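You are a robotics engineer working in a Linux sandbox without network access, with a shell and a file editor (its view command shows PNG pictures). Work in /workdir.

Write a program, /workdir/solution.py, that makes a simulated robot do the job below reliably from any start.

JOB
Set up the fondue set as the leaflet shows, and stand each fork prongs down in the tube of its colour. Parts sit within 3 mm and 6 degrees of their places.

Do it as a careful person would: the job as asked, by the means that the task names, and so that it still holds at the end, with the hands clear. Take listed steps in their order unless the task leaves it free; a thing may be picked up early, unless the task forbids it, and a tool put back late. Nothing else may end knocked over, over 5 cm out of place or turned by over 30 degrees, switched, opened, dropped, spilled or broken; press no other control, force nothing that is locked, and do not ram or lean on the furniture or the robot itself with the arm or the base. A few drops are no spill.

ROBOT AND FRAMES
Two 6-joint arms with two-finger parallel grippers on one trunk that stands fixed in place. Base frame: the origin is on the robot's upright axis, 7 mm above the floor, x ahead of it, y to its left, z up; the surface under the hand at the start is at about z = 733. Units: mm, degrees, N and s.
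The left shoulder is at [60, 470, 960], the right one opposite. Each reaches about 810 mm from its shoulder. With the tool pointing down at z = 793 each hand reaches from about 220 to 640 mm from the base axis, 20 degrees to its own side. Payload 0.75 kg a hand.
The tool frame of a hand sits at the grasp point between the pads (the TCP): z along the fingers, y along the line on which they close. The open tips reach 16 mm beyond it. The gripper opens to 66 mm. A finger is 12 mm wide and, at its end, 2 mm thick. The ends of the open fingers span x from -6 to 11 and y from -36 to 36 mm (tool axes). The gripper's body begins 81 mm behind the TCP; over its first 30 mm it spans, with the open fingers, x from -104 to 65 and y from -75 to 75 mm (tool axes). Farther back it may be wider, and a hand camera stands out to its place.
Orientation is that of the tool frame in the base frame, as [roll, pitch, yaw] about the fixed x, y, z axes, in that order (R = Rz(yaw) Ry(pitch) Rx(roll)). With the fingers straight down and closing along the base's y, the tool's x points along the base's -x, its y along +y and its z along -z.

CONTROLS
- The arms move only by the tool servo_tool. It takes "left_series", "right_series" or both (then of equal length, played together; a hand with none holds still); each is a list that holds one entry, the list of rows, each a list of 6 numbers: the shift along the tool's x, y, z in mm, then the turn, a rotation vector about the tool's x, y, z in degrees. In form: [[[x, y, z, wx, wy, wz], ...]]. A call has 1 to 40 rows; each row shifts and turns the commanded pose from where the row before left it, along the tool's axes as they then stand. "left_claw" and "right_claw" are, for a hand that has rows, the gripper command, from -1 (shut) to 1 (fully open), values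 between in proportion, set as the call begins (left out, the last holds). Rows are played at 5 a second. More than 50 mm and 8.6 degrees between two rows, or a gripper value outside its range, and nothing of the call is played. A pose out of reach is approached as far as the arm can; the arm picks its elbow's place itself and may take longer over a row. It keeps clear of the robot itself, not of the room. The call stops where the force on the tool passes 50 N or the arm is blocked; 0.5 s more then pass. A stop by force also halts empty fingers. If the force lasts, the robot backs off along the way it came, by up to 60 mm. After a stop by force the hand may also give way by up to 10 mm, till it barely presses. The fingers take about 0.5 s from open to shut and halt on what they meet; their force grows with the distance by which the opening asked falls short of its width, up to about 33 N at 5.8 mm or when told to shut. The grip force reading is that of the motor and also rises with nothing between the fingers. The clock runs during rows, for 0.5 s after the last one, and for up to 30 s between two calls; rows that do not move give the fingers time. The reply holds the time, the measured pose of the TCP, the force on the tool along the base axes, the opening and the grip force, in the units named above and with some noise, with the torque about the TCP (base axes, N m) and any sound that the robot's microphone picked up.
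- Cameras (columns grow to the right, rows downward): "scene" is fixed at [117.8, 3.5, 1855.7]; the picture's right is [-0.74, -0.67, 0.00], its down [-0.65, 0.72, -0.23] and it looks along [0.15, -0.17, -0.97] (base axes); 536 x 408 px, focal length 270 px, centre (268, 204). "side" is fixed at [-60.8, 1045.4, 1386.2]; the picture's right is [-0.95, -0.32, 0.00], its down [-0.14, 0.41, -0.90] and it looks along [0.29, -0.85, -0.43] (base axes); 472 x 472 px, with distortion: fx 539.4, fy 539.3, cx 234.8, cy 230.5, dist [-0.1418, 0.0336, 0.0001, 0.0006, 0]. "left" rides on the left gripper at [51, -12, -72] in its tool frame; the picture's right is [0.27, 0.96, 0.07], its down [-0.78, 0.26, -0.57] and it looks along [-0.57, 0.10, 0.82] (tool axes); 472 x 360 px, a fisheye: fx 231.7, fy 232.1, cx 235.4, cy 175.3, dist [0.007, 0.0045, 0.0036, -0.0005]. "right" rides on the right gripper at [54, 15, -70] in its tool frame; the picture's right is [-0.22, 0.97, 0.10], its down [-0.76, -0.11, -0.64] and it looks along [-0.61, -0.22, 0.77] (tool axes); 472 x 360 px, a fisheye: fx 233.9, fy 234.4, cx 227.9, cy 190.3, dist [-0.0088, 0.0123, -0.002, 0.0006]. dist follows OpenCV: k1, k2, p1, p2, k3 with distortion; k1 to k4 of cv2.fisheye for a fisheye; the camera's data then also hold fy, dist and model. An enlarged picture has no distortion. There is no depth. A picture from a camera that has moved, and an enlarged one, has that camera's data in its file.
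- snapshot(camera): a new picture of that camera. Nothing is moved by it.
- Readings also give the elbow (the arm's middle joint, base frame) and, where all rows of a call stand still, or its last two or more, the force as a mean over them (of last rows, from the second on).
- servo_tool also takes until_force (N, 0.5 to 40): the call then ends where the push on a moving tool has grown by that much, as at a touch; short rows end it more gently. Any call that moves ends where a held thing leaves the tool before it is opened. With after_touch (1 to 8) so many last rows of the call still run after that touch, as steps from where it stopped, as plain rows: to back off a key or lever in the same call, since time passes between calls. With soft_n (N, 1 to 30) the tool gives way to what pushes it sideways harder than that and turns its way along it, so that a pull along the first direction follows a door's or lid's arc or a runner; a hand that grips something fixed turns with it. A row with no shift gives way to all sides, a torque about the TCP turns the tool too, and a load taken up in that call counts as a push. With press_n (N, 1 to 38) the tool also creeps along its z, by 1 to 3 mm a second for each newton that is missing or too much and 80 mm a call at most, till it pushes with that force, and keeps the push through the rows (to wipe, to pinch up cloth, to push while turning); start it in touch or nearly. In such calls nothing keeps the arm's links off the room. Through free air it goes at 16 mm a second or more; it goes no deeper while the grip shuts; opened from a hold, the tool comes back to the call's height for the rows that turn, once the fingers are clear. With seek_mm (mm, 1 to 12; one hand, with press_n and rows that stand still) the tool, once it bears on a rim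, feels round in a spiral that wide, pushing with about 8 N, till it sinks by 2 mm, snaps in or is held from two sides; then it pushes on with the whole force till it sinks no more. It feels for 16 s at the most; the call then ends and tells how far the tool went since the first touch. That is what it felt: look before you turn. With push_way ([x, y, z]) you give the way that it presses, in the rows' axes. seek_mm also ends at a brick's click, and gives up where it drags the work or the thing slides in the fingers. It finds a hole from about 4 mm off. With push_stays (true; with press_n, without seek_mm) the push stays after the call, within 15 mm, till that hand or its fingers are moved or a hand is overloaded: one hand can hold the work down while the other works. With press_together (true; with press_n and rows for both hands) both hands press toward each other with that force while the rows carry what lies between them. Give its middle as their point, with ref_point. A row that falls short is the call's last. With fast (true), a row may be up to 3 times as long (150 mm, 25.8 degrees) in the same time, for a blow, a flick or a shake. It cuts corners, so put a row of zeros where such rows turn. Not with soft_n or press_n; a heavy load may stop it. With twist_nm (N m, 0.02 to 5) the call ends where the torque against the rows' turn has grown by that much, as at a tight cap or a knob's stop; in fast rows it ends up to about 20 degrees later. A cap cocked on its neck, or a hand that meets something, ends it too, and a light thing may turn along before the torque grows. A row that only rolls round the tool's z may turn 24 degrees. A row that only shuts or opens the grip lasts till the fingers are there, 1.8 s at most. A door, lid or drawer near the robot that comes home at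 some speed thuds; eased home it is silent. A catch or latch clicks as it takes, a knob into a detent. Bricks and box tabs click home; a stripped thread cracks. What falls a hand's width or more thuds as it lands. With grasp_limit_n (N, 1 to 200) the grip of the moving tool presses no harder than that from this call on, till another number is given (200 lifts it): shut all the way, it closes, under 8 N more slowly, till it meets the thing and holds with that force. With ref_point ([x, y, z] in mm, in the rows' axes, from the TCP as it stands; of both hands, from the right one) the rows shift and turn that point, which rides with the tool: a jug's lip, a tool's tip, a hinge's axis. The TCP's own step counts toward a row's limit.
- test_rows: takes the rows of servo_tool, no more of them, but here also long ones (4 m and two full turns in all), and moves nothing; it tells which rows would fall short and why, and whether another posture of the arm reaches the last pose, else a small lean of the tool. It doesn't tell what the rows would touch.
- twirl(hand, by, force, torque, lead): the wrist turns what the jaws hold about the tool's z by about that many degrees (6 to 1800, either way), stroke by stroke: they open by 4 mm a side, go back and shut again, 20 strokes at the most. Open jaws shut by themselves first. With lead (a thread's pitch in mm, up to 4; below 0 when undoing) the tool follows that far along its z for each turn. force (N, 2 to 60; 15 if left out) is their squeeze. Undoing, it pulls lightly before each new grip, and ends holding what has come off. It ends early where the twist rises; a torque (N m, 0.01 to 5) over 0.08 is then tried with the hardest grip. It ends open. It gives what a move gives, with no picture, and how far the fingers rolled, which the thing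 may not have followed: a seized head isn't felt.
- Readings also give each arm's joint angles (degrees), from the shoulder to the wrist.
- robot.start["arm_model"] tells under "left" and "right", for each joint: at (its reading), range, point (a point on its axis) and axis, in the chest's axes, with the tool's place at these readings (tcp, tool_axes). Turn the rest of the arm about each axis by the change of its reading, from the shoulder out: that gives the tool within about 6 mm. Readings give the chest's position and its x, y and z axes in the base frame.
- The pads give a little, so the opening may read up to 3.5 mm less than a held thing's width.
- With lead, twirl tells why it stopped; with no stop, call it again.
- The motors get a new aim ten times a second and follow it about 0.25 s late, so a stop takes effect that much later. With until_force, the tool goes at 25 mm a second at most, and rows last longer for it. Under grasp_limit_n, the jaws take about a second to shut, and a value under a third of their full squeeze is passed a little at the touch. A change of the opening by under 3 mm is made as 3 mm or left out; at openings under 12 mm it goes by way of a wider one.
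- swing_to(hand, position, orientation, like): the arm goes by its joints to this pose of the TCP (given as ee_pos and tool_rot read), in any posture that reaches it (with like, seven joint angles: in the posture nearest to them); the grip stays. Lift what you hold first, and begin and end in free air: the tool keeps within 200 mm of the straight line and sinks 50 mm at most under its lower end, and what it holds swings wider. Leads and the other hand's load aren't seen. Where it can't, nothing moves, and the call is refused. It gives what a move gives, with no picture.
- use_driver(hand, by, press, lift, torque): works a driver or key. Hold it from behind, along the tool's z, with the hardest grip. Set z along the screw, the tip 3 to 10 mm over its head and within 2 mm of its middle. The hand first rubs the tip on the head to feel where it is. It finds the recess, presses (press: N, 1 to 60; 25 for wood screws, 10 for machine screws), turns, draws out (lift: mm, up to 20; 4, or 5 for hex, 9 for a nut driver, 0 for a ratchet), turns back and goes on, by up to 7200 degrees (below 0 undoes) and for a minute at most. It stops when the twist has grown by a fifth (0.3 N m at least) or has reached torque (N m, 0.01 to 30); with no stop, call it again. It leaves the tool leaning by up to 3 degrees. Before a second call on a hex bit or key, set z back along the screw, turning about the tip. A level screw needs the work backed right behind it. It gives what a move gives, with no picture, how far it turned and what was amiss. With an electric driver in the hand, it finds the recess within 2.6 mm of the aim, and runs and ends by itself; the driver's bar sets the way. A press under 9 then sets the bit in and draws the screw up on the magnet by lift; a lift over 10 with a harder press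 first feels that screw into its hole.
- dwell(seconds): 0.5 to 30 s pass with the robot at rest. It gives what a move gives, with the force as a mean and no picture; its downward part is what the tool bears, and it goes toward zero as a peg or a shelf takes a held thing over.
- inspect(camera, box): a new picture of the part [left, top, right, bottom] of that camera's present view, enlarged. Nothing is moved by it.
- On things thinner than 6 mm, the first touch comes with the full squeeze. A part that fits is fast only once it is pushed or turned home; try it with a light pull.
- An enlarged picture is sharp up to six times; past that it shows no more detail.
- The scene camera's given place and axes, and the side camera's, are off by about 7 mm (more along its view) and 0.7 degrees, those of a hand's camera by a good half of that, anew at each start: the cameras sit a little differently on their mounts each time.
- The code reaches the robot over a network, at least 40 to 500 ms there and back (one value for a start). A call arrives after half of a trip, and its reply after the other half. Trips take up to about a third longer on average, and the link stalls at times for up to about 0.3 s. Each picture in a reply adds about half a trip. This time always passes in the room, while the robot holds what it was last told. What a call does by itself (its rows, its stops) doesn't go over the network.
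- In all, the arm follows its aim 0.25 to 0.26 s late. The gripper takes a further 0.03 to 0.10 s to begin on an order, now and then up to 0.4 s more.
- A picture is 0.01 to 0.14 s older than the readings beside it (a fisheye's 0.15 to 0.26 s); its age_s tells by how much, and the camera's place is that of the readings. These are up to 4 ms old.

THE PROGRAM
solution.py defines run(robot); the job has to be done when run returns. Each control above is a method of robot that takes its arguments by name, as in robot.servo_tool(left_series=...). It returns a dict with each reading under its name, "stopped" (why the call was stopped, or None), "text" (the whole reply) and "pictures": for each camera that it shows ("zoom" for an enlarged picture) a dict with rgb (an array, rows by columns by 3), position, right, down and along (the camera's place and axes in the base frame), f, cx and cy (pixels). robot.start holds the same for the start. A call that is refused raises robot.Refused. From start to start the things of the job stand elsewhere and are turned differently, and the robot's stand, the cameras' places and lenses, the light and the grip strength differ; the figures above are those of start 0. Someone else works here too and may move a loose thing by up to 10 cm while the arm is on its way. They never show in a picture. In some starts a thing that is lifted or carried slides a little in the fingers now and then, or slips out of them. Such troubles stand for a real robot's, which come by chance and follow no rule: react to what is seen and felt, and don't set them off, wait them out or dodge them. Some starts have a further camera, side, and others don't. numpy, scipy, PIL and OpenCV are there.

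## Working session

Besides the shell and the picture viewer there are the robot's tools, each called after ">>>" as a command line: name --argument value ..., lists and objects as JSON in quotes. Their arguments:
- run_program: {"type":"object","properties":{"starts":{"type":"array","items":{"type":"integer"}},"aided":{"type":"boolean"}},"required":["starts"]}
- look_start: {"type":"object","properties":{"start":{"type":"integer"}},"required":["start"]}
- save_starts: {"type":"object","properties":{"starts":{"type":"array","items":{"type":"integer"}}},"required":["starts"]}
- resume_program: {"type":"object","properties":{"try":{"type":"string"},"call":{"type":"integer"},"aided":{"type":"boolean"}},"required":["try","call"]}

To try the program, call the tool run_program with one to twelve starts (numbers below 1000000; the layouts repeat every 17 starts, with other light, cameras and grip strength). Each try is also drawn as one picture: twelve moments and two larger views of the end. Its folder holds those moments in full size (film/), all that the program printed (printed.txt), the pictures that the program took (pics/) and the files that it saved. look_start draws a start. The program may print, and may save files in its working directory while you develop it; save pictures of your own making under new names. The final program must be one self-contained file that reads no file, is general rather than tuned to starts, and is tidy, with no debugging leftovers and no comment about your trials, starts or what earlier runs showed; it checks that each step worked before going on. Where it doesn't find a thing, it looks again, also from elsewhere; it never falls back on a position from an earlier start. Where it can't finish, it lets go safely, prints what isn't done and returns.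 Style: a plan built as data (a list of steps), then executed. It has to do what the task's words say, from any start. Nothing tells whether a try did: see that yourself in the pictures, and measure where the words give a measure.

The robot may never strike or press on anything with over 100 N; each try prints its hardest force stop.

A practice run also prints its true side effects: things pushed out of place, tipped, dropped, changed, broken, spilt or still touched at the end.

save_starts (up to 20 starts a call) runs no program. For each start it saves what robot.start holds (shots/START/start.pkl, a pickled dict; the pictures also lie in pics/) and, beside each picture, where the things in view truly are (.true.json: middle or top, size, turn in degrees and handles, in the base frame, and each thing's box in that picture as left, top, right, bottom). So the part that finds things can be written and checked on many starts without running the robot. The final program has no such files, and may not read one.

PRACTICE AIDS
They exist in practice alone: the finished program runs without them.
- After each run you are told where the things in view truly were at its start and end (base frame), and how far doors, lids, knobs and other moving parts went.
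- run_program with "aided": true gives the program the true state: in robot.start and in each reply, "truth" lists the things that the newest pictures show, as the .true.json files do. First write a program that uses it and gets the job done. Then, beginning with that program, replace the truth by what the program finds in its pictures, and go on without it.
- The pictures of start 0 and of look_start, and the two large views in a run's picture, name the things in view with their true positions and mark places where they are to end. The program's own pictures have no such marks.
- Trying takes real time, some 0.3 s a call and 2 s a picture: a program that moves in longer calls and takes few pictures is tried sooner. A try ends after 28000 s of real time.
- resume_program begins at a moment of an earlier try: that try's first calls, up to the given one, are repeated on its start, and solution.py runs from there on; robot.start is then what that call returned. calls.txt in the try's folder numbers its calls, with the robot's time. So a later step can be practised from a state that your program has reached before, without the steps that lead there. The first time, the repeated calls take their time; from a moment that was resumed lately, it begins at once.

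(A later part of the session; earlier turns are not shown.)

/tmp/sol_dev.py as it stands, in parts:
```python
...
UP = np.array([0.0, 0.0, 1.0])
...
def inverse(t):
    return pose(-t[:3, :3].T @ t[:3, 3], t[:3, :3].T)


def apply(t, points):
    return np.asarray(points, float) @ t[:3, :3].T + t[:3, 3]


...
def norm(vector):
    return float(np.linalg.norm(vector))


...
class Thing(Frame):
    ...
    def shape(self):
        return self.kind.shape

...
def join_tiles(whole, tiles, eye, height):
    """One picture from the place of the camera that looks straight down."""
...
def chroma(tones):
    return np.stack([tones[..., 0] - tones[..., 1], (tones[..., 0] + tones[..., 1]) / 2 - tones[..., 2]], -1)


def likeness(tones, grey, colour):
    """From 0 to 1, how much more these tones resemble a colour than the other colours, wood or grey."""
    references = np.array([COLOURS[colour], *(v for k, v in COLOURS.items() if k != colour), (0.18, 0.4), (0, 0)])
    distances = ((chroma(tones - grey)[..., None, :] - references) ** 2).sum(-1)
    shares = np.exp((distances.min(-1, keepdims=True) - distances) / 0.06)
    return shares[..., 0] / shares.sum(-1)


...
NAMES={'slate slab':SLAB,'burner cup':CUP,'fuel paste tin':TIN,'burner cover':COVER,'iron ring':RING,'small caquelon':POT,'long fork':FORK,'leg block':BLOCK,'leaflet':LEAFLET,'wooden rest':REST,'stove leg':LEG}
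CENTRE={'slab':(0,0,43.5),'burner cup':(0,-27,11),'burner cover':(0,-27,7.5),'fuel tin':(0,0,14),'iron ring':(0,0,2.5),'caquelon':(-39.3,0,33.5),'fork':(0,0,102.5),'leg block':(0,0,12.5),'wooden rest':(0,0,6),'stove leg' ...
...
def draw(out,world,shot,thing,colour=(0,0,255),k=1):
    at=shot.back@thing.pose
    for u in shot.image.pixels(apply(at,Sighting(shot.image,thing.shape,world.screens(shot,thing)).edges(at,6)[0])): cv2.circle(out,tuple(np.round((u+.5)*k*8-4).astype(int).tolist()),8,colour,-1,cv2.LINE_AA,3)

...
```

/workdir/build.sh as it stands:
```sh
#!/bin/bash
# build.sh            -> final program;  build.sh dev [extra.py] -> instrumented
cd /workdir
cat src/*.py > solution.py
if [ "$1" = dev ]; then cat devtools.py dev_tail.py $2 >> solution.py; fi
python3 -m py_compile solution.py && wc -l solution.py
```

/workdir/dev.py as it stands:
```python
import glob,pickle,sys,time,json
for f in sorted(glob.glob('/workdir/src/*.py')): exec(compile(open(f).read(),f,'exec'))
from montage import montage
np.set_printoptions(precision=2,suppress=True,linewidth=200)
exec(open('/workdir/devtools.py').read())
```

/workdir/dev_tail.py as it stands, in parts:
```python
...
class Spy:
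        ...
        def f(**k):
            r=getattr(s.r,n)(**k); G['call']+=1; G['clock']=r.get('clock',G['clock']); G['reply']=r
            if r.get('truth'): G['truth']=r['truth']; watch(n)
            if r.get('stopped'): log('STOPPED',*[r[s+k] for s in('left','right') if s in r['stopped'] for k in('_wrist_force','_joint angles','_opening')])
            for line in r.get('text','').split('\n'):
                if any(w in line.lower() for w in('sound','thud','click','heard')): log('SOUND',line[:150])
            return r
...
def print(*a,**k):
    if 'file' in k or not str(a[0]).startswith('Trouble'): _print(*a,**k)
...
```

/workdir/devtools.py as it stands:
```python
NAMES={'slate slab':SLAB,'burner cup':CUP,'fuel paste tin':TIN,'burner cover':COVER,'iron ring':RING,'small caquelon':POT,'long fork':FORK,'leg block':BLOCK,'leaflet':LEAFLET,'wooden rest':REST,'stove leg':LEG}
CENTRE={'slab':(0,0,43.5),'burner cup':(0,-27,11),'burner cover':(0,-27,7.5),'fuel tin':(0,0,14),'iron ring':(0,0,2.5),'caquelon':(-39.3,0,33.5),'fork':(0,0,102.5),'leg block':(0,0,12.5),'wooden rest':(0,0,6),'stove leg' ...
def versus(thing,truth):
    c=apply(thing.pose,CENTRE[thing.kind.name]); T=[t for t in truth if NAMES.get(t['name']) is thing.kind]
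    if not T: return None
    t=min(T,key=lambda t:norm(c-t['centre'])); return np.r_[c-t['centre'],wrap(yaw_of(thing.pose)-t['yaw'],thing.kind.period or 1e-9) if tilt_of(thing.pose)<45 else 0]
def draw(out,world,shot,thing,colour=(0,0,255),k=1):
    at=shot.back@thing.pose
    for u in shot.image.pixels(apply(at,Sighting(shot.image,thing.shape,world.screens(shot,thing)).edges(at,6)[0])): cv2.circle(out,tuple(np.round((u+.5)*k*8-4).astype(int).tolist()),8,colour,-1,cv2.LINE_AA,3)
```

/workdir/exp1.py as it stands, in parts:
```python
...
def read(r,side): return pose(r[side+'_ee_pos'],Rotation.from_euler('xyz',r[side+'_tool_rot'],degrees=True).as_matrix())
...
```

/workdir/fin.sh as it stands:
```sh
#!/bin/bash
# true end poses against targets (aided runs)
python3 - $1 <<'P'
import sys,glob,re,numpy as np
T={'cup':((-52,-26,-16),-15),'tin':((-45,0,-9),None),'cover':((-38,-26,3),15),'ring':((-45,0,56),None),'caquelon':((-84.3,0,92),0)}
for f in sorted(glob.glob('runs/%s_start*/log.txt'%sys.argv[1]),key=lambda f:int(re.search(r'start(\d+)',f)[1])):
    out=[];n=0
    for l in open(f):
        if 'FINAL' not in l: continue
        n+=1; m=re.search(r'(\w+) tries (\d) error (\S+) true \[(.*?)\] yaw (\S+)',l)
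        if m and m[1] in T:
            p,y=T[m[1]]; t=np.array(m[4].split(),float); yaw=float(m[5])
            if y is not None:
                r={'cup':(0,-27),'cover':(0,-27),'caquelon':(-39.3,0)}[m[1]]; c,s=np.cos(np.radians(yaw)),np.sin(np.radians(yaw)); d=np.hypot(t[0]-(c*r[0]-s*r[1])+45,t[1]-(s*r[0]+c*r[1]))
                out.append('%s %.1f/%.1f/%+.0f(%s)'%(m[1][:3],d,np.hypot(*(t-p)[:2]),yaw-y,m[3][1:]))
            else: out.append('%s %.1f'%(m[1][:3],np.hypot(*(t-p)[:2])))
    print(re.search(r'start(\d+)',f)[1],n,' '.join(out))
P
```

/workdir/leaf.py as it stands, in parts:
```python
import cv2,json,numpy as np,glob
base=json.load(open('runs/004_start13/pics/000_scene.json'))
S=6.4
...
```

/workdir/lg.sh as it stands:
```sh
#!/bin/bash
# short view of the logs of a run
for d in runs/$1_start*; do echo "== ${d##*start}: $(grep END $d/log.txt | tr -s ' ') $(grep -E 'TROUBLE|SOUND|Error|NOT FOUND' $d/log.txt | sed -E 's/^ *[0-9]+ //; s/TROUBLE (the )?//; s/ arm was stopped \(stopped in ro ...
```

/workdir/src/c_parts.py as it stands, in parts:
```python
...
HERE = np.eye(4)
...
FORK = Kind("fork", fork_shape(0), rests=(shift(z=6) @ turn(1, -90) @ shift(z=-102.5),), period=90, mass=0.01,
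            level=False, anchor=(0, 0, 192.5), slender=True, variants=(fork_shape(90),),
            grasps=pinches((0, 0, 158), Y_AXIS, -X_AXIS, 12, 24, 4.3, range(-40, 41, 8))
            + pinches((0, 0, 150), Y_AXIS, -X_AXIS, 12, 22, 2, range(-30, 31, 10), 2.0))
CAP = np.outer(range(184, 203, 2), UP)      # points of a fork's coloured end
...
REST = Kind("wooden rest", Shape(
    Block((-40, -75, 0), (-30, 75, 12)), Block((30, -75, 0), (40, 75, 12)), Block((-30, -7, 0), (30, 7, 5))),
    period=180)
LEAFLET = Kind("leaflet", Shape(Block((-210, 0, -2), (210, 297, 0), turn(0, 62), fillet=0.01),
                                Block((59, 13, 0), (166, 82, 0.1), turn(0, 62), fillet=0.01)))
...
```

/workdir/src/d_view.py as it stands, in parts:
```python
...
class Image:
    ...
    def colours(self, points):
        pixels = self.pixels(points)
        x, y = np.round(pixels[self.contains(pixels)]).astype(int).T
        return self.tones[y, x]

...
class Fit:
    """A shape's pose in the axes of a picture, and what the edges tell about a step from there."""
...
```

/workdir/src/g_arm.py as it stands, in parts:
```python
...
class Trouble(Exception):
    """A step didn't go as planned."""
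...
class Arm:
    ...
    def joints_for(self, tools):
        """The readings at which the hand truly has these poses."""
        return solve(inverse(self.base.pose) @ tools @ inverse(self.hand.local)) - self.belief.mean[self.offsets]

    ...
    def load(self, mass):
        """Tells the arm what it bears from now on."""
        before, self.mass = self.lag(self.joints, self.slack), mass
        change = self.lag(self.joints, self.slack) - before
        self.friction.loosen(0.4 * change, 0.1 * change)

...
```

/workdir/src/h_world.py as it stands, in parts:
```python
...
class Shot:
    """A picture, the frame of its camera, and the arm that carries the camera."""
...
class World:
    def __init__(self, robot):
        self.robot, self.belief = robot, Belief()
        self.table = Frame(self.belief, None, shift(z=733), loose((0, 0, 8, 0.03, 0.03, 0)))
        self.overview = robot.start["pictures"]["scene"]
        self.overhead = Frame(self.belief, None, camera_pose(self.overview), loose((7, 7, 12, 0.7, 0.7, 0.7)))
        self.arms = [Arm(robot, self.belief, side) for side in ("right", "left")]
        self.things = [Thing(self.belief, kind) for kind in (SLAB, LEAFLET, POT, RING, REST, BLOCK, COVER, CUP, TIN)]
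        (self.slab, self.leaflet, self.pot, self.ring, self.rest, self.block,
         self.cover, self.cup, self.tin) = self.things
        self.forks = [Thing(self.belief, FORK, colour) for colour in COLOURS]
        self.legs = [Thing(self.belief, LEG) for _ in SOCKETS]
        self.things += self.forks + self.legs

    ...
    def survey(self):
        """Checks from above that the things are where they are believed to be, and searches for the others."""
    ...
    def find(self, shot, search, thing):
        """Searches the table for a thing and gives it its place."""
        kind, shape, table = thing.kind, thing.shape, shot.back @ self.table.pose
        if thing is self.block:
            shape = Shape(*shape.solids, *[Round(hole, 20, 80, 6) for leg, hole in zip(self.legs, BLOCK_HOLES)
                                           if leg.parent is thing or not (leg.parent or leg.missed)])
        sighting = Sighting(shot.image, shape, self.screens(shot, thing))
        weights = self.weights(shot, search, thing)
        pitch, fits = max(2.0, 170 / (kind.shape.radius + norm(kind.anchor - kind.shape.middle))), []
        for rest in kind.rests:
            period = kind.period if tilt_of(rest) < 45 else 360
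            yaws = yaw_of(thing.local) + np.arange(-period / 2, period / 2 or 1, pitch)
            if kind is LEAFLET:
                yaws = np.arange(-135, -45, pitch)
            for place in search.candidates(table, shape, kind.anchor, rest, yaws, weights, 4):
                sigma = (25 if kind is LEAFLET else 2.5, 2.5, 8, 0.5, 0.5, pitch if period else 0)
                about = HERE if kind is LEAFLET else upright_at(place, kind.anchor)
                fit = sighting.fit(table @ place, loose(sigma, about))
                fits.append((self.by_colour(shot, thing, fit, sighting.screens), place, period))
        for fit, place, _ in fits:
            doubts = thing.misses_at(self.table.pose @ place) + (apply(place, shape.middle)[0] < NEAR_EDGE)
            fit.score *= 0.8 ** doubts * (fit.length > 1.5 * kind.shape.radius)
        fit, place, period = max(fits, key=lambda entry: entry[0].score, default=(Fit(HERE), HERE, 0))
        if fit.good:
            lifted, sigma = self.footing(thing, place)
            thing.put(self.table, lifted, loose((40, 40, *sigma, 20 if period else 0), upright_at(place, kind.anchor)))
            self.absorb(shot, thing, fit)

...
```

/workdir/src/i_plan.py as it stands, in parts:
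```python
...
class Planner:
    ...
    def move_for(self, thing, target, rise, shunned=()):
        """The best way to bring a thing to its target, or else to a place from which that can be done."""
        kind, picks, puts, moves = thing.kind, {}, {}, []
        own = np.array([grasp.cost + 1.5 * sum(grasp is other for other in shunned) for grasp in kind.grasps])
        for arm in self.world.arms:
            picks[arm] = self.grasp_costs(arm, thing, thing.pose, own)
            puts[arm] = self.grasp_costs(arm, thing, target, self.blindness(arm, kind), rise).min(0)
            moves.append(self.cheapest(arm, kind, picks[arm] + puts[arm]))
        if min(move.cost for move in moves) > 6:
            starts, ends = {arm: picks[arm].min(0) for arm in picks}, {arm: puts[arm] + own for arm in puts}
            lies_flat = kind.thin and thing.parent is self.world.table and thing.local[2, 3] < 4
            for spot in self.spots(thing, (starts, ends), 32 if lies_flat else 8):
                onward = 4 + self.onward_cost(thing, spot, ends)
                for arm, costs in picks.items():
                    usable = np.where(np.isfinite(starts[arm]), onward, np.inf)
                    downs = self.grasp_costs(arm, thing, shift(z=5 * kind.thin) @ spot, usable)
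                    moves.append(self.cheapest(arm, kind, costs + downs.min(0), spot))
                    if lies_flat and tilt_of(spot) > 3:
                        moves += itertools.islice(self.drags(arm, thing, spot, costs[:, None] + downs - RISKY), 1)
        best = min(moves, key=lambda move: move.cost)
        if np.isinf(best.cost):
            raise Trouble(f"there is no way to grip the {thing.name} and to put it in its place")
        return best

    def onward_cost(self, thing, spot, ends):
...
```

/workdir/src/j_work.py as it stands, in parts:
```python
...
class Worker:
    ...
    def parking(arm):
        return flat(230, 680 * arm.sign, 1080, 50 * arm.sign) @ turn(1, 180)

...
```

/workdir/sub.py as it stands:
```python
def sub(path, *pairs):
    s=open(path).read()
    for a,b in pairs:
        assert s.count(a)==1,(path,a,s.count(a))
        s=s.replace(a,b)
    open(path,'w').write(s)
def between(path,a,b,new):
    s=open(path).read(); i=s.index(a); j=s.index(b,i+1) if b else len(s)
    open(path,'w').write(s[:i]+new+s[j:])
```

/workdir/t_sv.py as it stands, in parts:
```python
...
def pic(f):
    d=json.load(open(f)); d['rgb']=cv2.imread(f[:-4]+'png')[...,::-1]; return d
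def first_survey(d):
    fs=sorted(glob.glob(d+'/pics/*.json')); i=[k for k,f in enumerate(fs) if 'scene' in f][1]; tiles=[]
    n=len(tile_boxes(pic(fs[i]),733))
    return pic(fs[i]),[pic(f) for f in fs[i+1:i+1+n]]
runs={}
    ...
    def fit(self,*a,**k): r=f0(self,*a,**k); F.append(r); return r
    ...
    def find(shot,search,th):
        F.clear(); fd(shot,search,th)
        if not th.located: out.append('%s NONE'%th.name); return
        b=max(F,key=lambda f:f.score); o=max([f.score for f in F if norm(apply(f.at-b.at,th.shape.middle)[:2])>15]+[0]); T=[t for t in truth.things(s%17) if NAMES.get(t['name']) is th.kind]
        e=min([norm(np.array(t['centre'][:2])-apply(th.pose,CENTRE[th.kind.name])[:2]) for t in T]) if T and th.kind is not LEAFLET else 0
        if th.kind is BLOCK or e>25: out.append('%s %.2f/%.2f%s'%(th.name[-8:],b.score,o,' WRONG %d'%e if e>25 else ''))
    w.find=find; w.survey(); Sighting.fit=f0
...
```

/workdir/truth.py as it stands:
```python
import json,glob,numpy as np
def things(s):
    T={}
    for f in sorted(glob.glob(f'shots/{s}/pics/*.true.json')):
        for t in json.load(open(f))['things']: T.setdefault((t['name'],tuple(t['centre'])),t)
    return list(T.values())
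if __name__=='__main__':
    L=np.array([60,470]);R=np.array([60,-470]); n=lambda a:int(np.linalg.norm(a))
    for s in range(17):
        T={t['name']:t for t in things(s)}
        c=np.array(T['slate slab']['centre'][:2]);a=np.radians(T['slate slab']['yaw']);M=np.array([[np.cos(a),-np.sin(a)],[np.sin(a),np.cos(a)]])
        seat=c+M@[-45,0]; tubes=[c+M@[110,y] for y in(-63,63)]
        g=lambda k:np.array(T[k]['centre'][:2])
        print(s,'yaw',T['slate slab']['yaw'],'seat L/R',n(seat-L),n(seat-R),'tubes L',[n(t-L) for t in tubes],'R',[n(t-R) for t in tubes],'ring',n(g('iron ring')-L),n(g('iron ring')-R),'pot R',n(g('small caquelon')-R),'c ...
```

```bash
cd /workdir && cat > t_133.py <<'E'
__name__='x'
exec(open('t_sv.py').read())
d='runs/062_start133'
class R: start=pickle.load(open('shots/133/start.pkl','rb')); Refused=KeyError
k=Worker(R); w=k.world; p=k.planner
sc,tiles=first_survey(d); shot=Shot(join_tiles(sc,tiles,w.overhead.pose,733),w.overhead); w.top_shot=lambda:shot
for a in w.arms: a.parked=True; a.joints=a.joints_for(k.parking(a))
bc=World.by_colour
def spy(shot,thing,fit,screens):
    r=bc(shot,thing,fit,screens)
    if thing.colour=='yellow':
        c,h=(shot.image.colours(apply(fit.at,P)) for P in(CAP,CAP-30*UP))
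        print(apply(inverse(shot.back)@fit.at,FORK.shape.middle),'%.2f -> %.2f len %d'%(fit.score,r.score,fit.length),np.percentile(likeness(c,0,'yellow'),[25,50,100]),np.median(likeness(h,0,'yellow')).round(2),chroma(np.median(c,0)),chroma(np.median(h,0)))
    return r
World.by_colour=staticmethod(spy)
w.survey()
out=shot.image.rgb[...,::-1].copy()
for th in w.forks: draw(out,w,shot,th)
cv2.imwrite('v/m.png',np.ascontiguousarray(np.rot90(out[230:830,0:330]))); print(out.shape)
E
python3 t_133.py
```

```text
[210.24 200.41 741.29] 0.53 -> 0.53 len 573 [0.95 0.96 0.96] 0.13 [0.22 0.88] [0.25 0.48]
[208.25 192.84 757.71] 0.55 -> 0.55 len 574 [0.95 0.96 0.96] 0.13 [0.22 0.88] [0.25 0.48]
[211.67 204.94 730.69] 0.54 -> 0.54 len 569 [0.95 0.96 0.96] 0.13 [0.22 0.88] [0.25 0.48]
[191.89 -74.54 740.61] 0.57 -> 0.57 len 549 [0.38 0.42 0.47] 0.35 [0.3  0.62] [0.29 0.6 ]
(1340, 1050, 3)
```

View /workdir/v/m.png

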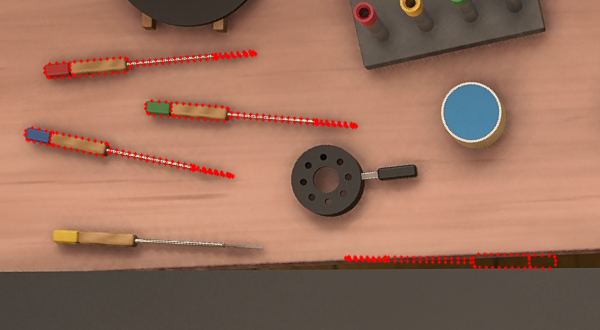

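```bash
cd /workdir && python3 - <<'E'
from sub import sub
sub('src/h_world.py',
('''max(fits, key=lambda entry: entry[0].score, default=(Fit(HERE), HERE, 0))''',
 '''max(fits, key=lambda each: each[0].score / each[0].needed, default=(Fit(HERE), HERE, 0))'''))
sub('src/i_plan.py',
('''        if np.isinf(best.cost):
            raise Trouble(f"there is no way to grip the {thing.name} and''','''        if np.isinf(best.cost):
            if thing.parent is self.world.table:
                thing.missed.append(thing.middle)
            raise Trouble(f"there is no way to grip the {thing.name} and'''))
E
grep -n "class Thing" -A45 src/e_belief.py; sed -i 's/^out=shot.*/print([f.middle for f in w.forks]); sys.exit()/' t_133.py; python3 t_133.py | tail -1; head -c 600 runs/062_start126/calls.txt; echo; tail -3 runs/062_start126/calls.txt | cut -c1-300
```

```text
76:class Thing(Frame):
77-    """A part or an obstacle. It has no parent for as long as its place isn't known."""
78-
79-    def __init__(self, belief, kind, colour=None):
80-        super().__init__(belief)
81-        self.kind, self.colour = kind, colour
82-        self.name = f"{colour} {kind.name}" if colour else kind.name
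83-        self.seated = False
84-        self.missed = []        # the places at which it was sought in vain
85-
86-    def misses_at(self, place):
87-        return sum(norm(apply(place, self.shape.middle) - spot) < 12 for spot in self.missed)
88-
89-    def lose(self):
90-        self.missed, self.parent, self.seated = [self.middle], None, False
91-
92-    @property
93-    def located(self):
94-        return self.parent.located if isinstance(self.parent, Thing) else self.parent is not None
95-
96-    @property
97-    def shape(self):
98-        return self.kind.shape
99-
100-    @property
101-    def middle(self):
102-        return apply(self.pose, self.shape.middle)
[array([385.75, 205.68, 744.41]), array([209.16, 197.65, 744.37]), array([331.38, 106.9 , 744.42]), array([293.23, 226.02, 744.39])]
1 2.2 s swing_to
2 5.1 s swing_to
3 5.2 s snapshot
4 5.3 s inspect
5 5.5 s inspect
6 5.6 s inspect
7 5.8 s inspect
8 5.9 s inspect
9 6.1 s inspect
10 6.2 s inspect
11 6.4 s inspect
12 39.0 s servo_tool
13 40.8 s servo_tool
14 41.9 s dwell
15 42.0 s inspect
16 43.8 s servo_tool
17 44.9 s dwell
18 45.0 s inspect
19 46.9 s servo_tool
20 48.0 s dwell
21 48.1 s inspect
22 49.5 s servo_tool
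23 56.0 s dwell
24 56.2 s inspect
25 61.0 s servo_tool
26 62.1 s dwell
27 62.2 s inspect
28 65.9 s servo_tool
29 67.0 s dwell
30 67.1 s inspect
31 73.4 s servo_tool
32 79.2 s servo_tool
33 81.1 s servo_tool
34 82
1085 1833.7 s inspect
1086 1833.8 s inspect
1087 1834.0 s inspect
```

```bash
cd /workdir && cat > t_sv2.py <<'E'
import sys
argv=sys.argv; __name__='x'
exec(open('t_sv.py').read())
for d in glob.glob('runs/062_*'): runs[int(d.split('start')[1])]=d
some_start=pickle.load(open('shots/133/start.pkl','rb'))
for s,d in sorted(runs.items(),reverse=True)[int(argv[1])::2]:
    st=dict(some_start); st['pictures']=dict(st['pictures'],scene=pic(d+'/pics/000_scene.json'))
    class R: start=st
    w=World(R); sc,tiles=first_survey(d); shot=Shot(join_tiles(sc,tiles,w.overhead.pose,733),w.overhead); w.top_shot=lambda:shot
    for a in w.arms: a.parked=True
    F=[]; out=[]; fd=w.find; bc=World.by_colour
    def spy(*a): r=bc(*a); F.append(r); return r
    w.by_colour=spy
    def find(shot,search,th):
        F.clear(); fd(shot,search,th)
        if not th.located: out.append('%s NONE'%th.name); return
        v=lambda f:f.score/f.needed
        b=max(F,key=v); o=max([v(f) for f in F if norm(apply(f.at-b.at,th.shape.middle)[:2])>25]+[0]); T=[t for t in truth.things(s%17) if NAMES.get(t['name']) is th.kind]
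        e=min([norm(np.array(t['centre'][:2])-apply(th.pose,CENTRE[th.kind.name])[:2]) for t in T]) if T and th.kind is not LEAFLET else 0
        if (v(b)<1.2*max(o,1) and th.kind not in(REST,LEAFLET)) or e>25: out.append('%s %.2f/%.2f%s'%(th.name[-11:],v(b),o,' WRONG %d'%e if e>25 else ''))
    w.find=find
    try: w.survey()
    except Exception as e: out.append(repr(e))
    print(s,d[5:8],'; '.join(out),flush=True)
E
nohup python3 t_sv2.py 0 > sv0.txt 2>&1 &
cd /workdir; nohup python3 t_sv2.py 1 > sv1.txt 2>&1 &
cd /workdir; ./build.sh dev
```

```text
2670 solution.py
```

>>> run_program --starts '[126,133,136,137,138,139,140,141]' --aided true

```text
start 126: the program ran to its end; ended at 1890 s after 1100 calls; force stops 0; side effects: none; picture: runs/064_start126/film.png
truly, at the start (base frame, mm): slate slab middle [634.0, -161.0, 782.0], turned -107.0 degrees; burner cup middle [452.0, -151.0, 750.0], turned -100.0 degrees; fuel paste tin middle [441.0, -282.0, 753.0], turned -127.0 degrees; burner cover middle [443.0, -8.0, 746.0], turned 160.0 degrees; stove leg middle [404.0, -379.0, 788.0], turned -172.0 degrees; stove leg middle [421.0, -418.0, 788.0], turned -131.0 degrees; stove leg middle [438.0, -456.0, 788.0], turned -89.0 degrees; iron ring middle [656.0, 147.0, 753.0], turned 92.0 degrees; small caquelon middle [594.0, -505.0, 772.0], turned 93.0 degrees; long fork middle [456.0, 189.0, 745.0], turned -103.0 degrees; long fork middle [500.0, 160.0, 745.0], turned -94.0 degrees; long fork middle [534.0, 99.0, 745.0], turned -92.0 degrees; long fork middle [412.0, 184.0, 745.0], turned -91.0 degrees; leg block middle [421.0, -418.0, 751.0], turned -67.0 degrees; wooden rest middle [654.0, 151.0, 745.0], turned -106.0 degrees
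truly, at the end (base frame, mm): slate slab middle [634.0, -161.0, 782.0], turned -107.0 degrees; burner cup middle [625.0, -103.0, 767.0], turned -122.0 degrees; fuel paste tin middle [648.0, -118.0, 774.0], turned -69.0 degrees; burner cover middle [620.0, -118.0, 785.0], turned -92.0 degrees; stove leg middle [711.0, -138.0, 800.0], turned -62.0 degrees; stove leg middle [633.0, -53.0, 800.0], turned -36.0 degrees; stove leg middle [599.0, -163.0, 800.0], turned -139.0 degrees; iron ring middle [648.0, -118.0, 838.0], turned 13.0 degrees; small caquelon middle [660.0, -81.0, 874.0], turned -108.0 degrees; long fork middle [668.0, -289.0, 858.0], turned -118.0 degrees; long fork middle [533.0, -245.0, 858.0], turned 134.0 degrees; long fork middle [626.0, -276.0, 858.0], turned -105.0 degrees; long fork middle [575.0, -258.0, 858.0], turned 134.0 degrees
The fondue set is set up.

start 133: the program ran to its end; ended at 2007 s after 1018 calls; force stops 0; side effects: none; picture: runs/064_start133/film.png
truly, at the start (base frame, mm): slate slab middle [538.0, -55.0, 783.0], turned -168.0 degrees; burner cup middle [604.0, -226.0, 751.0], turned 100.0 degrees; fuel paste tin middle [336.0, -102.0, 754.0], turned 27.0 degrees; burner cover middle [277.0, 15.0, 747.0], turned 6.0 degrees; stove leg middle [353.0, -265.0, 789.0], turned -135.0 degrees; stove leg middle [345.0, -307.0, 789.0], turned -33.0 degrees; stove leg middle [338.0, -348.0, 789.0], turned 62.0 degrees; iron ring middle [502.0, 176.0, 754.0], turned -84.0 degrees; small caquelon middle [610.0, -434.0, 773.0], turned 125.0 degrees; long fork middle [301.0, 237.0, 746.0], turned -102.0 degrees; long fork middle [392.0, 216.0, 746.0], turned -85.0 degrees; long fork middle [338.0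, 117.0, 746.0], turned -95.0 degrees; long fork middle [216.0, 209.0, 746.0], turned -93.0 degrees; leg block middle [345.0, -307.0, 752.0], turned -100.0 degrees; wooden rest middle [498.0, 179.0, 746.0], turned -92.0 degrees
truly, at the end (base frame, mm): slate slab middle [538.0, -55.0, 783.0], turned -168.0 degrees; burner cup middle [583.0, -18.0, 768.0], turned 177.0 degrees; fuel paste tin middle [582.0, -45.0, 775.0], turned 53.0 degrees; burner cover middle [569.0, -21.0, 786.0], turned -153.0 degrees; stove leg middle [519.0, -25.0, 801.0], turned 176.0 degrees; stove leg middle [595.0, -111.0, 801.0], turned -101.0 degrees; stove leg middle [631.0, -2.0, 801.0], turned -49.0 degrees; iron ring middle [582.0, -47.0, 839.0], turned -169.0 degrees; small caquelon middle [621.0, -39.0, 875.0], turned -167.0 degrees; long fork middle [440.0, -138.0, 859.0], turned -65.0 degrees; long fork middle [419.0, -10.0, 859.0], turned -163.0 degrees; long fork middle [437.0, -98.0, 859.0], turned -62.0 degrees; long fork middle [418.0, -58.0, 859.0], turned 175.0 degrees
The fondue set is set up.

start 136: the program ran to its end; ended at 1520 s after 908 calls; force stops 0; side effects: none; picture: runs/064_start136/film.png
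truly, at the start (base frame, mm): slate slab middle [468.0, -141.0, 777.0], turned 60.0 degrees; burner cup middle [236.0, -132.0, 744.0], turned -96.0 degrees; fuel paste tin middle [240.0, -341.0, 747.0], turned -70.0 degrees; burner cover middle [274.0, 34.0, 741.0], turned 176.0 degrees; stove leg middle [264.0, -453.0, 783.0], turned -74.0 degrees; stove leg middle [243.0, -489.0, 783.0], turned 43.0 degrees; stove leg middle [221.0, -526.0, 783.0], turned 84.0 degrees; iron ring middle [460.0, 202.0, 748.0], turned 83.0 degrees; small caquelon middle [485.0, -463.0, 767.0], turned -136.0 degrees; long fork middle [279.0, 237.0, 739.0], turned -88.0 degrees; long fork middle [228.0, 217.0, 739.0], turned -88.0 degrees; long fork middle [347.0, 163.0, 739.0], turned -92.0 degrees; long fork middle [312.0, 220.0, 739.0], turned -95.0 degrees; wooden rest middle [464.0, 201.0, 739.0], turned -112.0 degrees
truly, at the end (base frame, mm): slate slab middle [469.0, -141.0, 777.0], turned 60.0 degrees; burner cup middle [466.0, -199.0, 761.0], turned 45.0 degrees; fuel paste tin middle [447.0, -180.0, 768.0], turned -82.0 degrees; burner cover middle [472.0, -187.0, 780.0], turned 75.0 degrees; stove leg middle [446.0, -246.0, 795.0], turned -14.0 degrees; stove leg middle [389.0, -147.0, 795.0], turned -92.0 degrees; stove leg middle [503.0, -147.0, 795.0], turned 41.0 degrees; iron ring middle [447.0, -180.0, 833.0], turned -60.0 degrees; small caquelon middle [426.0, -214.0, 869.0], turned 60.0 degrees; long fork middle [473.0, -9.0, 853.0], turned -179.0 degrees; long fork middle [584.0, -73.0, 853.0], turned 164.0 degrees; long fork middle [507.0, -29.0, 853.0], turned 165.0 degrees; long fork middle [548.0, -54.0, 853.0], turned 106.0 degrees; leg block middle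 [241.0, -489.0, 746.0], turned -122.0 degrees
The fondue set is set up.

start 137: the program ran to its end; ended at 1590 s after 921 calls; force stops 0; side effects: none; picture: runs/064_start137/film.png
truly, at the start (base frame, mm): slate slab middle [549.0, -80.0, 782.0], turned -78.0 degrees; burner cup middle [376.0, -150.0, 749.0], turned 120.0 degrees; fuel paste tin middle [356.0, -282.0, 752.0], turned 31.0 degrees; burner cover middle [338.0, -12.0, 746.0], turned -145.0 degrees; stove leg middle [388.0, -404.0, 788.0], turned 178.0 degrees; stove leg middle [376.0, -445.0, 788.0], turned -36.0 degrees; stove leg middle [364.0, -485.0, 788.0], turned 86.0 degrees; iron ring middle [573.0, 199.0, 753.0], turned 104.0 degrees; small caquelon middle [590.0, -385.0, 772.0], turned -138.0 degrees; long fork middle [286.0, 196.0, 744.0], turned 98.0 degrees; long fork middle [441.0, 258.0, 744.0], turned -76.0 degrees; long fork middle [324.0, 271.0, 744.0], turned -81.0 degrees; long fork middle [373.0, 223.0, 744.0], turned 89.0 degrees; wooden rest middle [576.0, 196.0, 744.0], turned -86.0 degrees; leg block middle [376.0, -445.0, 751.0], turned -106.0 degrees
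truly, at the end (base frame, mm): slate slab middle [549.0, -80.0, 782.0], turned -78.0 degrees; burner cup middle [512.0, -36.0, 766.0], turned -92.0 degrees; fuel paste tin middle [539.0, -37.0, 773.0], turned 116.0 degrees; burner cover middle [515.0, -49.0, 785.0], turned -63.0 degrees; stove leg middle [519.0, -100.0, 800.0], turned 162.0 degrees; stove leg middle [494.0, 12.0, 800.0], turned -66.0 degrees; stove leg middle [603.0, -22.0, 800.0], turned 11.0 degrees; iron ring middle [540.0, -37.0, 838.0], turned 42.0 degrees; small caquelon middle [530.0, 2.0, 874.0], turned -78.0 degrees; long fork middle [643.0, -174.0, 858.0], turned 178.0 degrees; long fork middle [513.0, -203.0, 858.0], turned -76.0 degrees; long fork middle [596.0, -191.0, 858.0], turned -91.0 degrees; long fork middle [556.0, -194.0, 858.0], turned -90.0 degrees; leg block middle [377.0, -445.0, 751.0], turned -107.0 degrees
The fondue set is set up.

start 138: the program ran to its end; ended at 1443 s after 938 calls; force stops 0; side effects: none; picture: runs/064_start138/film.png
truly, at the start (base frame, mm): slate slab middle [560.0, -86.0, 777.0], turned -77.0 degrees; burner cup middle [345.0, -143.0, 744.0], turned -177.0 degrees; fuel paste tin middle [405.0, -233.0, 747.0], turned -73.0 degrees; burner cover middle [353.0, 48.0, 741.0], turned -29.0 degrees; stove leg middle [435.0, -406.0, 783.0], turned -150.0 degrees; stove leg middle [425.0, -447.0, 783.0], turned -45.0 degrees; stove leg middle [415.0, -487.0, 783.0], turned 27.0 degrees; iron ring middle [544.0, 169.0, 748.0], turned -54.0 degrees; small caquelon middle [642.0, -370.0, 767.0], turned -102.0 degrees; long fork middle [326.0, 221.0, 739.0], turned 84.0 degrees; long fork middle [281.0, 134.0,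 739.0], turned 90.0 degrees; long fork middle [374.0, 223.0, 739.0], turned 96.0 degrees; long fork middle [441.0, 231.0, 739.0], turned 79.0 degrees; wooden rest middle [541.0, 173.0, 739.0], turned -89.0 degrees; leg block middle [425.0, -447.0, 746.0], turned -104.0 degrees
truly, at the end (base frame, mm): slate slab middle [562.0, -85.0, 777.0], turned -77.0 degrees; burner cup middle [526.0, -40.0, 761.0], turned -91.0 degrees; fuel paste tin middle [553.0, -40.0, 768.0], turned -30.0 degrees; burner cover middle [530.0, -52.0, 780.0], turned -62.0 degrees; stove leg middle [532.0, -104.0, 795.0], turned 161.0 degrees; stove leg middle [507.0, 8.0, 795.0], turned -63.0 degrees; stove leg middle [617.0, -26.0, 795.0], turned -19.0 degrees; iron ring middle [552.0, -41.0, 833.0], turned 162.0 degrees; small caquelon middle [543.0, -2.0, 869.0], turned -76.0 degrees; long fork middle [655.0, -180.0, 853.0], turned -105.0 degrees; long fork middle [518.0, -205.0, 853.0], turned -75.0 degrees; long fork middle [612.0, -191.0, 853.0], turned -108.0 degrees; long fork middle [566.0, -199.0, 853.0], turned -94.0 degrees
The fondue set is set up.

start 139: the program ran to its end; ended at 1427 s after 936 calls; force stops 0; side effects: none; picture: runs/064_start139/film.png
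truly, at the start (base frame, mm): slate slab middle [547.0, -91.0, 776.0], turned 177.0 degrees; burner cup middle [296.0, -63.0, 743.0], turned 179.0 degrees; fuel paste tin middle [285.0, -183.0, 746.0], turned -112.0 degrees; burner cover middle [326.0, 72.0, 740.0], turned 14.0 degrees; stove leg middle [269.0, -297.0, 782.0], turned 29.0 degrees; stove leg middle [276.0, -338.0, 782.0], turned 55.0 degrees; stove leg middle [283.0, -379.0, 782.0], turned -73.0 degrees; iron ring middle [542.0, 241.0, 747.0], turned -71.0 degrees; small caquelon middle [504.0, -301.0, 766.0], turned -160.0 degrees; long fork middle [246.0, 277.0, 738.0], turned -93.0 degrees; long fork middle [316.0, 297.0, 738.0], turned 88.0 degrees; long fork middle [403.0, 296.0, 738.0], turned 83.0 degrees; long fork middle [349.0, 297.0, 738.0], turned -95.0 degrees; wooden rest middle [538.0, 238.0, 738.0], turned -92.0 degrees; leg block middle [276.0, -338.0, 745.0], turned -81.0 degrees
truly, at the end (base frame, mm): slate slab middle [547.0, -91.0, 776.0], turned 177.0 degrees; burner cup middle [601.0, -68.0, 760.0], turned 161.0 degrees; fuel paste tin middle [592.0, -94.0, 767.0], turned 32.0 degrees; burner cover middle [586.0, -68.0, 779.0], turned -167.0 degrees; stove leg middle [651.0, -64.0, 794.0], turned -179.0 degrees; stove leg middle [537.0, -57.0, 794.0], turned 162.0 degrees; stove leg middle [589.0, -160.0, 794.0], turned 15.0 degrees; iron ring middle [593.0, -94.0, 832.0], turned 176.0 degrees; small caquelon middle [631.0, -95.0, 868.0], turned 177.0 degrees; long fork middle [436.0, -155.0, 852.0], turned 144.0 degrees; long fork middle [444.0, -19.0, 852.0], turned 68.0 degrees; long fork middle [435.0, -103.0, 852.0], turned 165.0 degrees; long fork middle [438.0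, -63.0, 852.0], turned 177.0 degrees
The fondue set is set up.

start 140: the program ran to its end; ended at 1780 s after 961 calls; force stops 0; side effects: none; picture: runs/064_start140/film.png
truly, at the start (base frame, mm): slate slab middle [515.0, -206.0, 775.0], turned -113.0 degrees; burner cup middle [333.0, -193.0, 742.0], turned 149.0 degrees; fuel paste tin middle [317.0, -329.0, 745.0], turned 64.0 degrees; burner cover middle [349.0, -19.0, 739.0], turned -15.0 degrees; stove leg middle [300.0, -448.0, 781.0], turned -49.0 degrees; stove leg middle [292.0, -489.0, 781.0], turned -78.0 degrees; stove leg middle [285.0, -531.0, 781.0], turned -134.0 degrees; iron ring middle [561.0, 109.0, 746.0], turned 67.0 degrees; small caquelon middle [488.0, -586.0, 765.0], turned 29.0 degrees; long fork middle [483.0, 188.0, 737.0], turned -111.0 degrees; long fork middle [442.0, 163.0, 737.0], turned -110.0 degrees; long fork middle [382.0, 157.0, 737.0], turned -104.0 degrees; long fork middle [331.0, 144.0, 737.0], turned -100.0 degrees; wooden rest middle [562.0, 105.0, 737.0], turned -124.0 degrees; leg block middle [292.0, -489.0, 744.0], turned -100.0 degrees
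truly, at the end (base frame, mm): slate slab middle [517.0, -204.0, 775.0], turned -113.0 degrees; burner cup middle [514.0, -146.0, 759.0], turned -130.0 degrees; fuel paste tin middle [534.0, -162.0, 766.0], turned -5.0 degrees; burner cover middle [507.0, -158.0, 778.0], turned -98.0 degrees; stove leg middle [482.0, -203.0, 793.0], turned 104.0 degrees; stove leg middle [527.0, -98.0, 793.0], turned 150.0 degrees; stove leg middle [596.0, -189.0, 793.0], turned 79.0 degrees; iron ring middle [535.0, -164.0, 831.0], turned 7.0 degrees; small caquelon middle [550.0, -128.0, 867.0], turned -112.0 degrees; long fork middle [539.0, -334.0, 851.0], turned -98.0 degrees; long fork middle [412.0, -284.0, 851.0], turned 142.0 degrees; long fork middle [499.0, -316.0, 851.0], turned -97.0 degrees; long fork middle [458.0, -299.0, 851.0], turned -97.0 degrees; leg block middle [290.0, -489.0, 744.0], turned -101.0 degrees
The fondue set is set up.

start 141: the program ran to its end; ended at 1849 s after 991 calls; force stops 0; side effects: none; picture: runs/064_start141/film.png
truly, at the start (base frame, mm): slate slab middle [527.0, -100.0, 776.0], turned -85.0 degrees; burner cup middle [293.0, -116.0, 744.0], turned 173.0 degrees; fuel paste tin middle [357.0, -267.0, 747.0], turned -21.0 degrees; burner cover middle [324.0, 44.0, 740.0], turned 166.0 degrees; stove leg middle [356.0, -345.0, 782.0], turned -82.0 degrees; stove leg middle [327.0, -375.0, 782.0], turned -135.0 degrees; stove leg middle [298.0, -406.0, 782.0], turned -68.0 degrees; iron ring middle [562.0, 226.0, 747.0], turned -21.0 degrees; small caquelon middle [534.0, -416.0, 766.0], turned 102.0 degrees; long fork middle [428.0, 275.0, 739.0], turned -84.0 degrees; long fork middle [323.0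, 244.0, 739.0], turned -100.0 degrees; long fork middle [369.0, 289.0, 739.0], turned -96.0 degrees; long fork middle [263.0, 251.0, 739.0], turned -107.0 degrees; leg block middle [327.0, -375.0, 745.0], turned -133.0 degrees; wooden rest middle [559.0, 224.0, 739.0], turned -62.0 degrees; leaflet middle [774.0, -24.0, 865.0], turned -93.0 degrees
truly, at the end (base frame, mm): slate slab middle [526.0, -100.0, 776.0], turned -85.0 degrees; burner cup middle [496.0, -51.0, 761.0], turned -100.0 degrees; fuel paste tin middle [524.0, -55.0, 768.0], turned 31.0 degrees; burner cover middle [498.0, -64.0, 779.0], turned -70.0 degrees; stove leg middle [494.0, -116.0, 794.0], turned 3.0 degrees; stove leg middle [485.0, -1.0, 794.0], turned -178.0 degrees; stove leg middle [588.0, -50.0, 794.0], turned -153.0 degrees; iron ring middle [522.0, -56.0, 832.0], turned -85.0 degrees; small caquelon middle [519.0, -16.0, 868.0], turned -85.0 degrees; long fork middle [604.0, -207.0, 852.0], turned -101.0 degrees; long fork middle [465.0, -218.0, 852.0], turned 162.0 degrees; long fork middle [561.0, -211.0, 852.0], turned -85.0 degrees; long fork middle [515.0, -220.0, 852.0], turned -86.0 degrees
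The fondue set is set up.
```

```bash
cd /workdir; ./fin.sh 064; ./lg.sh 064 | cut -c1-170; grep -h "FINAL iron" runs/06[14]_*/log.txt runs/05[56]*/log.txt | cut -c1-130; grep -H "^.*survey.*ring\* [0-9./]* MOVED" runs/0[56]*/log.txt | sed 's/survey.*\(ring\*[^,]*\).*/\1/' | head -20
```

```text
126 12 cup 0.9/0.9/+0(.14) tin 0.8 cov 1.0/1.0/+0(.29) rin 0.8 caq 0.8/1.5/-1(.05)
133 12 cup 0.8/0.9/+0(.22) tin 0.6 cov 0.9/1.0/+0(.49) rin 1.3 caq 2.3/1.6/+1(.32)
136 12 cup 0.4/0.5/+0(.27) tin 0.4 cov 0.6/0.5/+0(.21) rin 0.4 caq 0.8/0.8/+0(.13)
137 12 cup 1.2/1.6/+1(.21) tin 1.2 cov 0.9/1.0/+0(.10) rin 1.1 caq 1.5/1.5/+0(.15)
138 12 cup 1.3/1.0/+1(.30) tin 1.7 cov 2.7/2.6/+0(.58) rin 0.2 caq 1.2/0.8/+1(.29)
139 12 cup 0.3/0.7/-1(.13) tin 0.6 cov 1.0/1.0/+1(.20) rin 1.3 caq 0.4/0.4/+0(.19)
140 12 cup 0.8/0.6/-2(.39) tin 0.9 cov 1.2/1.3/+0(.42) rin 1.4 caq 2.0/1.6/+1(.53)
141 12 cup 0.8/0.7/+0(.20) tin 1.9 cov 1.3/1.2/+0(.51) rin 0.8 caq 0.3/0.3/+0(.12)
== 126:  1889 #1100 END real 2336 #475 left stop 13 slip;
   cup* 0.0/1.2; rest 25.2/16.4;   offers+1
== 133:  2002 #1018 END real 2381 #74 right stop 10 slip;#252 right stop 7 slip;
    cov 0.48  offers+1
== 136:  1516 #908 END real 2109 
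     offers+0
== 137:  1588 #921 END real 2018 
     offers+0
== 138:  1442 #938 END real 1970 #708 green fork isn't where it was;
   cup* 0.1/0.7;  cov 0.58  offers+0
== 139:  1425 #936 END real 1940 
   cove* 0.2/1.3;   offers+0
== 140:  1776 #961 END real 2261 
   cup* 0.2/1.3;  caq 0.55  offers+0
== 141:  1844 #991 END real 2224 
    cov 0.51  offers+0
 1690 #983 FINAL iron ring tries 1 error 0.18 true [-44.9   0.6  99.5] yaw 0 tilt 0 belief-true [ 0.  -0.1 -0.4]
 1820 #1104 FINAL iron ring tries 1 error 0.21 true [-45.    0.2  99.5] yaw -120 tilt 0 belief-true [-0.1  0.4 -0.7]
 1754 #1017 FINAL iron ring tries 1 error 0.48 true [-45.5   1.   99.5] yaw -120 tilt 0 belief-true [-0.6 -0.1 -0.5]
 1447 #871 FINAL iron ring tries 1 error 0.14 true [-45.3   0.4  99.5] yaw 0 tilt 0 belief-true [ 0.2 -0.8 -0.7]
 1576 #893 FINAL iron ring tries 1 error 0.16 true [-45.1  -0.6  99.5] yaw -120 tilt 0 belief-true [-0.2  0.9 -0.8]
 1554 #947 FINAL iron ring tries 1 error 0.15 true [-44.9   1.1  99.5] yaw -1 tilt 0 belief-true [ 0.1 -0.8 -0.8]
 1754 #1008 FINAL iron ring tries 1 error 0.25 true [-45.3  -0.8  99.5] yaw 121 tilt 0 belief-true [-0.2  0.3 -0.7]
 1594 #993 FINAL iron ring tries 1 error 0.15 true [-44.2  -0.1  99.5] yaw -1 tilt 0 belief-true [-0.6 -0.  -0.8]
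 1867 #1024 FINAL iron ring tries 1 error 0.33 true [-44.4  -0.6  99.5] yaw 121 tilt 0 belief-true [ 0.3  0.9 -0.7]
 1889 #1100 FINAL iron ring tries 2 error 0.08 true [-45.2   0.8  99.5] yaw 120 tilt 0 belief-true [ 0.3 -0.8 -0.7]
 2002 #1018 FINAL iron ring tries 1 error 0.24 true [-44.7   1.3  99.5] yaw -1 tilt 0 belief-true [-0.2 -0.6 -0.9]
 1516 #908 FINAL iron ring tries 1 error 0.15 true [-44.8  -0.4  99.5] yaw -120 tilt 0 belief-true [-0.2  0.1 -0.7]
 1588 #921 FINAL iron ring tries 1 error 0.21 true [-43.9   0.1  99.5] yaw 120 tilt 0 belief-true [-0.9  0.4 -0.7]
 1442 #938 FINAL iron ring tries 1 error 0.09 true [-45.1   0.2  99.5] yaw -121 tilt 0 belief-true [ 0.2 -0.3 -0.6]
 1425 #936 FINAL iron ring tries 1 error 0.24 true [-46.1   0.6  99.5] yaw -1 tilt 0 belief-true [ 0.6 -0.2 -1. ]
 1776 #961 FINAL iron ring tries 1 error 0.26 true [-43.9   0.9  99.5] yaw 120 tilt 0 belief-true [-0.9 -0.2 -0.5]
 1844 #991 FINAL iron ring tries 1 error 0.10 true [-44.2  -0.1  99.5] yaw 0 tilt 0 belief-true [-0.8  0.  -0.9]
 1850 #1035 FINAL iron ring tries 1 error 0.20 true [-44.    1.2  99.5] yaw -120 tilt 0 belief-true [-0.6 -0.9 -0.8]
 2104 #1265 FINAL iron ring tries 1 error 0.33 true [-44.9  -1.7  99.5] yaw -120 tilt 0 belief-true [-0.6  0.9 -0.7]
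 1818 #1260 FINAL iron ring tries 1 error 0.33 true [-46.   -0.4  99.5] yaw 0 tilt 0 belief-true [ 0.9 -0.5 -0.7]
 1597 #1020 FINAL iron ring tries 1 error 0.33 true [-44.3  -1.1  99.5] yaw 0 tilt 0 belief-true [-0.2  0.4 -0.6]
 1707 #1128 FINAL iron ring tries 1 error 0.37 true [-46.2   0.5  99.5] yaw 119 tilt 0 belief-true [ 0.1 -0.8 -0.6]
 2084 #1112 FINAL iron ring tries 1 error 0.23 true [-45.    0.2  99.5] yaw 120 tilt 0 belief-true [ 0.1 -0.9 -0.8]
 1707 #1180 FINAL iron ring tries 1 error 0.13 true [-44.   -0.2  99.5] yaw -1 tilt 0 belief-true [-1.3  0.2 -0.7]
 1624 #955 FINAL iron ring tries 1 error 0.24 true [-45.   -0.2  99.5] yaw 121 tilt 0 belief-true [-0.7  0.1 -0.8]
 1700 #1024 FINAL iron ring tries 1 error 0.37 true [-44.6  -0.3  99.5] yaw 0 tilt 0 belief-true [-0.8 -0.7 -0.6]
 1637 #965 FINAL iron ring tries 1 error 0.15 true [-44.7   1.3  99.5] yaw -120 tilt 0 belief-true [-0.2 -0.9 -0.7]
 1818 #1073 FINAL iron ring tries 1 error 0.08 true [-44.9  -0.9  99.5] yaw 120 tilt 0 belief-true [-0.   1.  -0.8]
 1709 #1101 FINAL iron ring tries 1 error 0.33 true [-46.   -0.4  99.5] yaw 119 tilt 0 belief-true [ 0.3 -0.2 -0.8]
 1855 #1060 FINAL iron ring tries 1 error 0.09 true [-45.3  -0.3  99.5] yaw 120 tilt 0 belief-true [ 0.3  0.5 -0.6]
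 1893 #1006 FINAL iron ring tries 1 error 0.12 true [-44.2  -0.3  99.5] yaw 0 tilt 0 belief-true [-0.8  0.6 -0.6]
 1703 #1100 FINAL iron ring tries 1 error 0.26 true [-45.    1.2  99.5] yaw 120 tilt 0 belief-true [-0.7 -1.1 -0.8]
 1832 #1197 FINAL iron ring tries 1 error 0.32 true [-45.    0.8  99.5] yaw 0 tilt 0 belief-true [-0.3  0.1 -0.6]
 2364 #1444 FINAL iron ring tries 3 error 0.16 true [-44.9   0.6  99.5] yaw -1 tilt 0 belief-true [-0.5 -0.5 -0.4]
 1646 #1008 FINAL iron ring tries 1 error 0.12 true [-44.9   0.3  99.5] yaw 0 tilt 0 belief-true [-0.4 -0.5 -0.6]
 1943 #1062 FINAL iron ring tries 1 error 0.26 true [-43.3   0.3  99.5] yaw 120 tilt 0 belief-true [-1.   0.  -0.8]
```

```bash
cd /workdir && cat sv0.txt sv1.txt | wc -l; cat sv0.txt sv1.txt | awk 'NF>2' | sort -n | cut -c1-150; pgrep -f t_sv2 | wc -l
```

```text
61
85 054 burner cup 1.46/1.25
0
```

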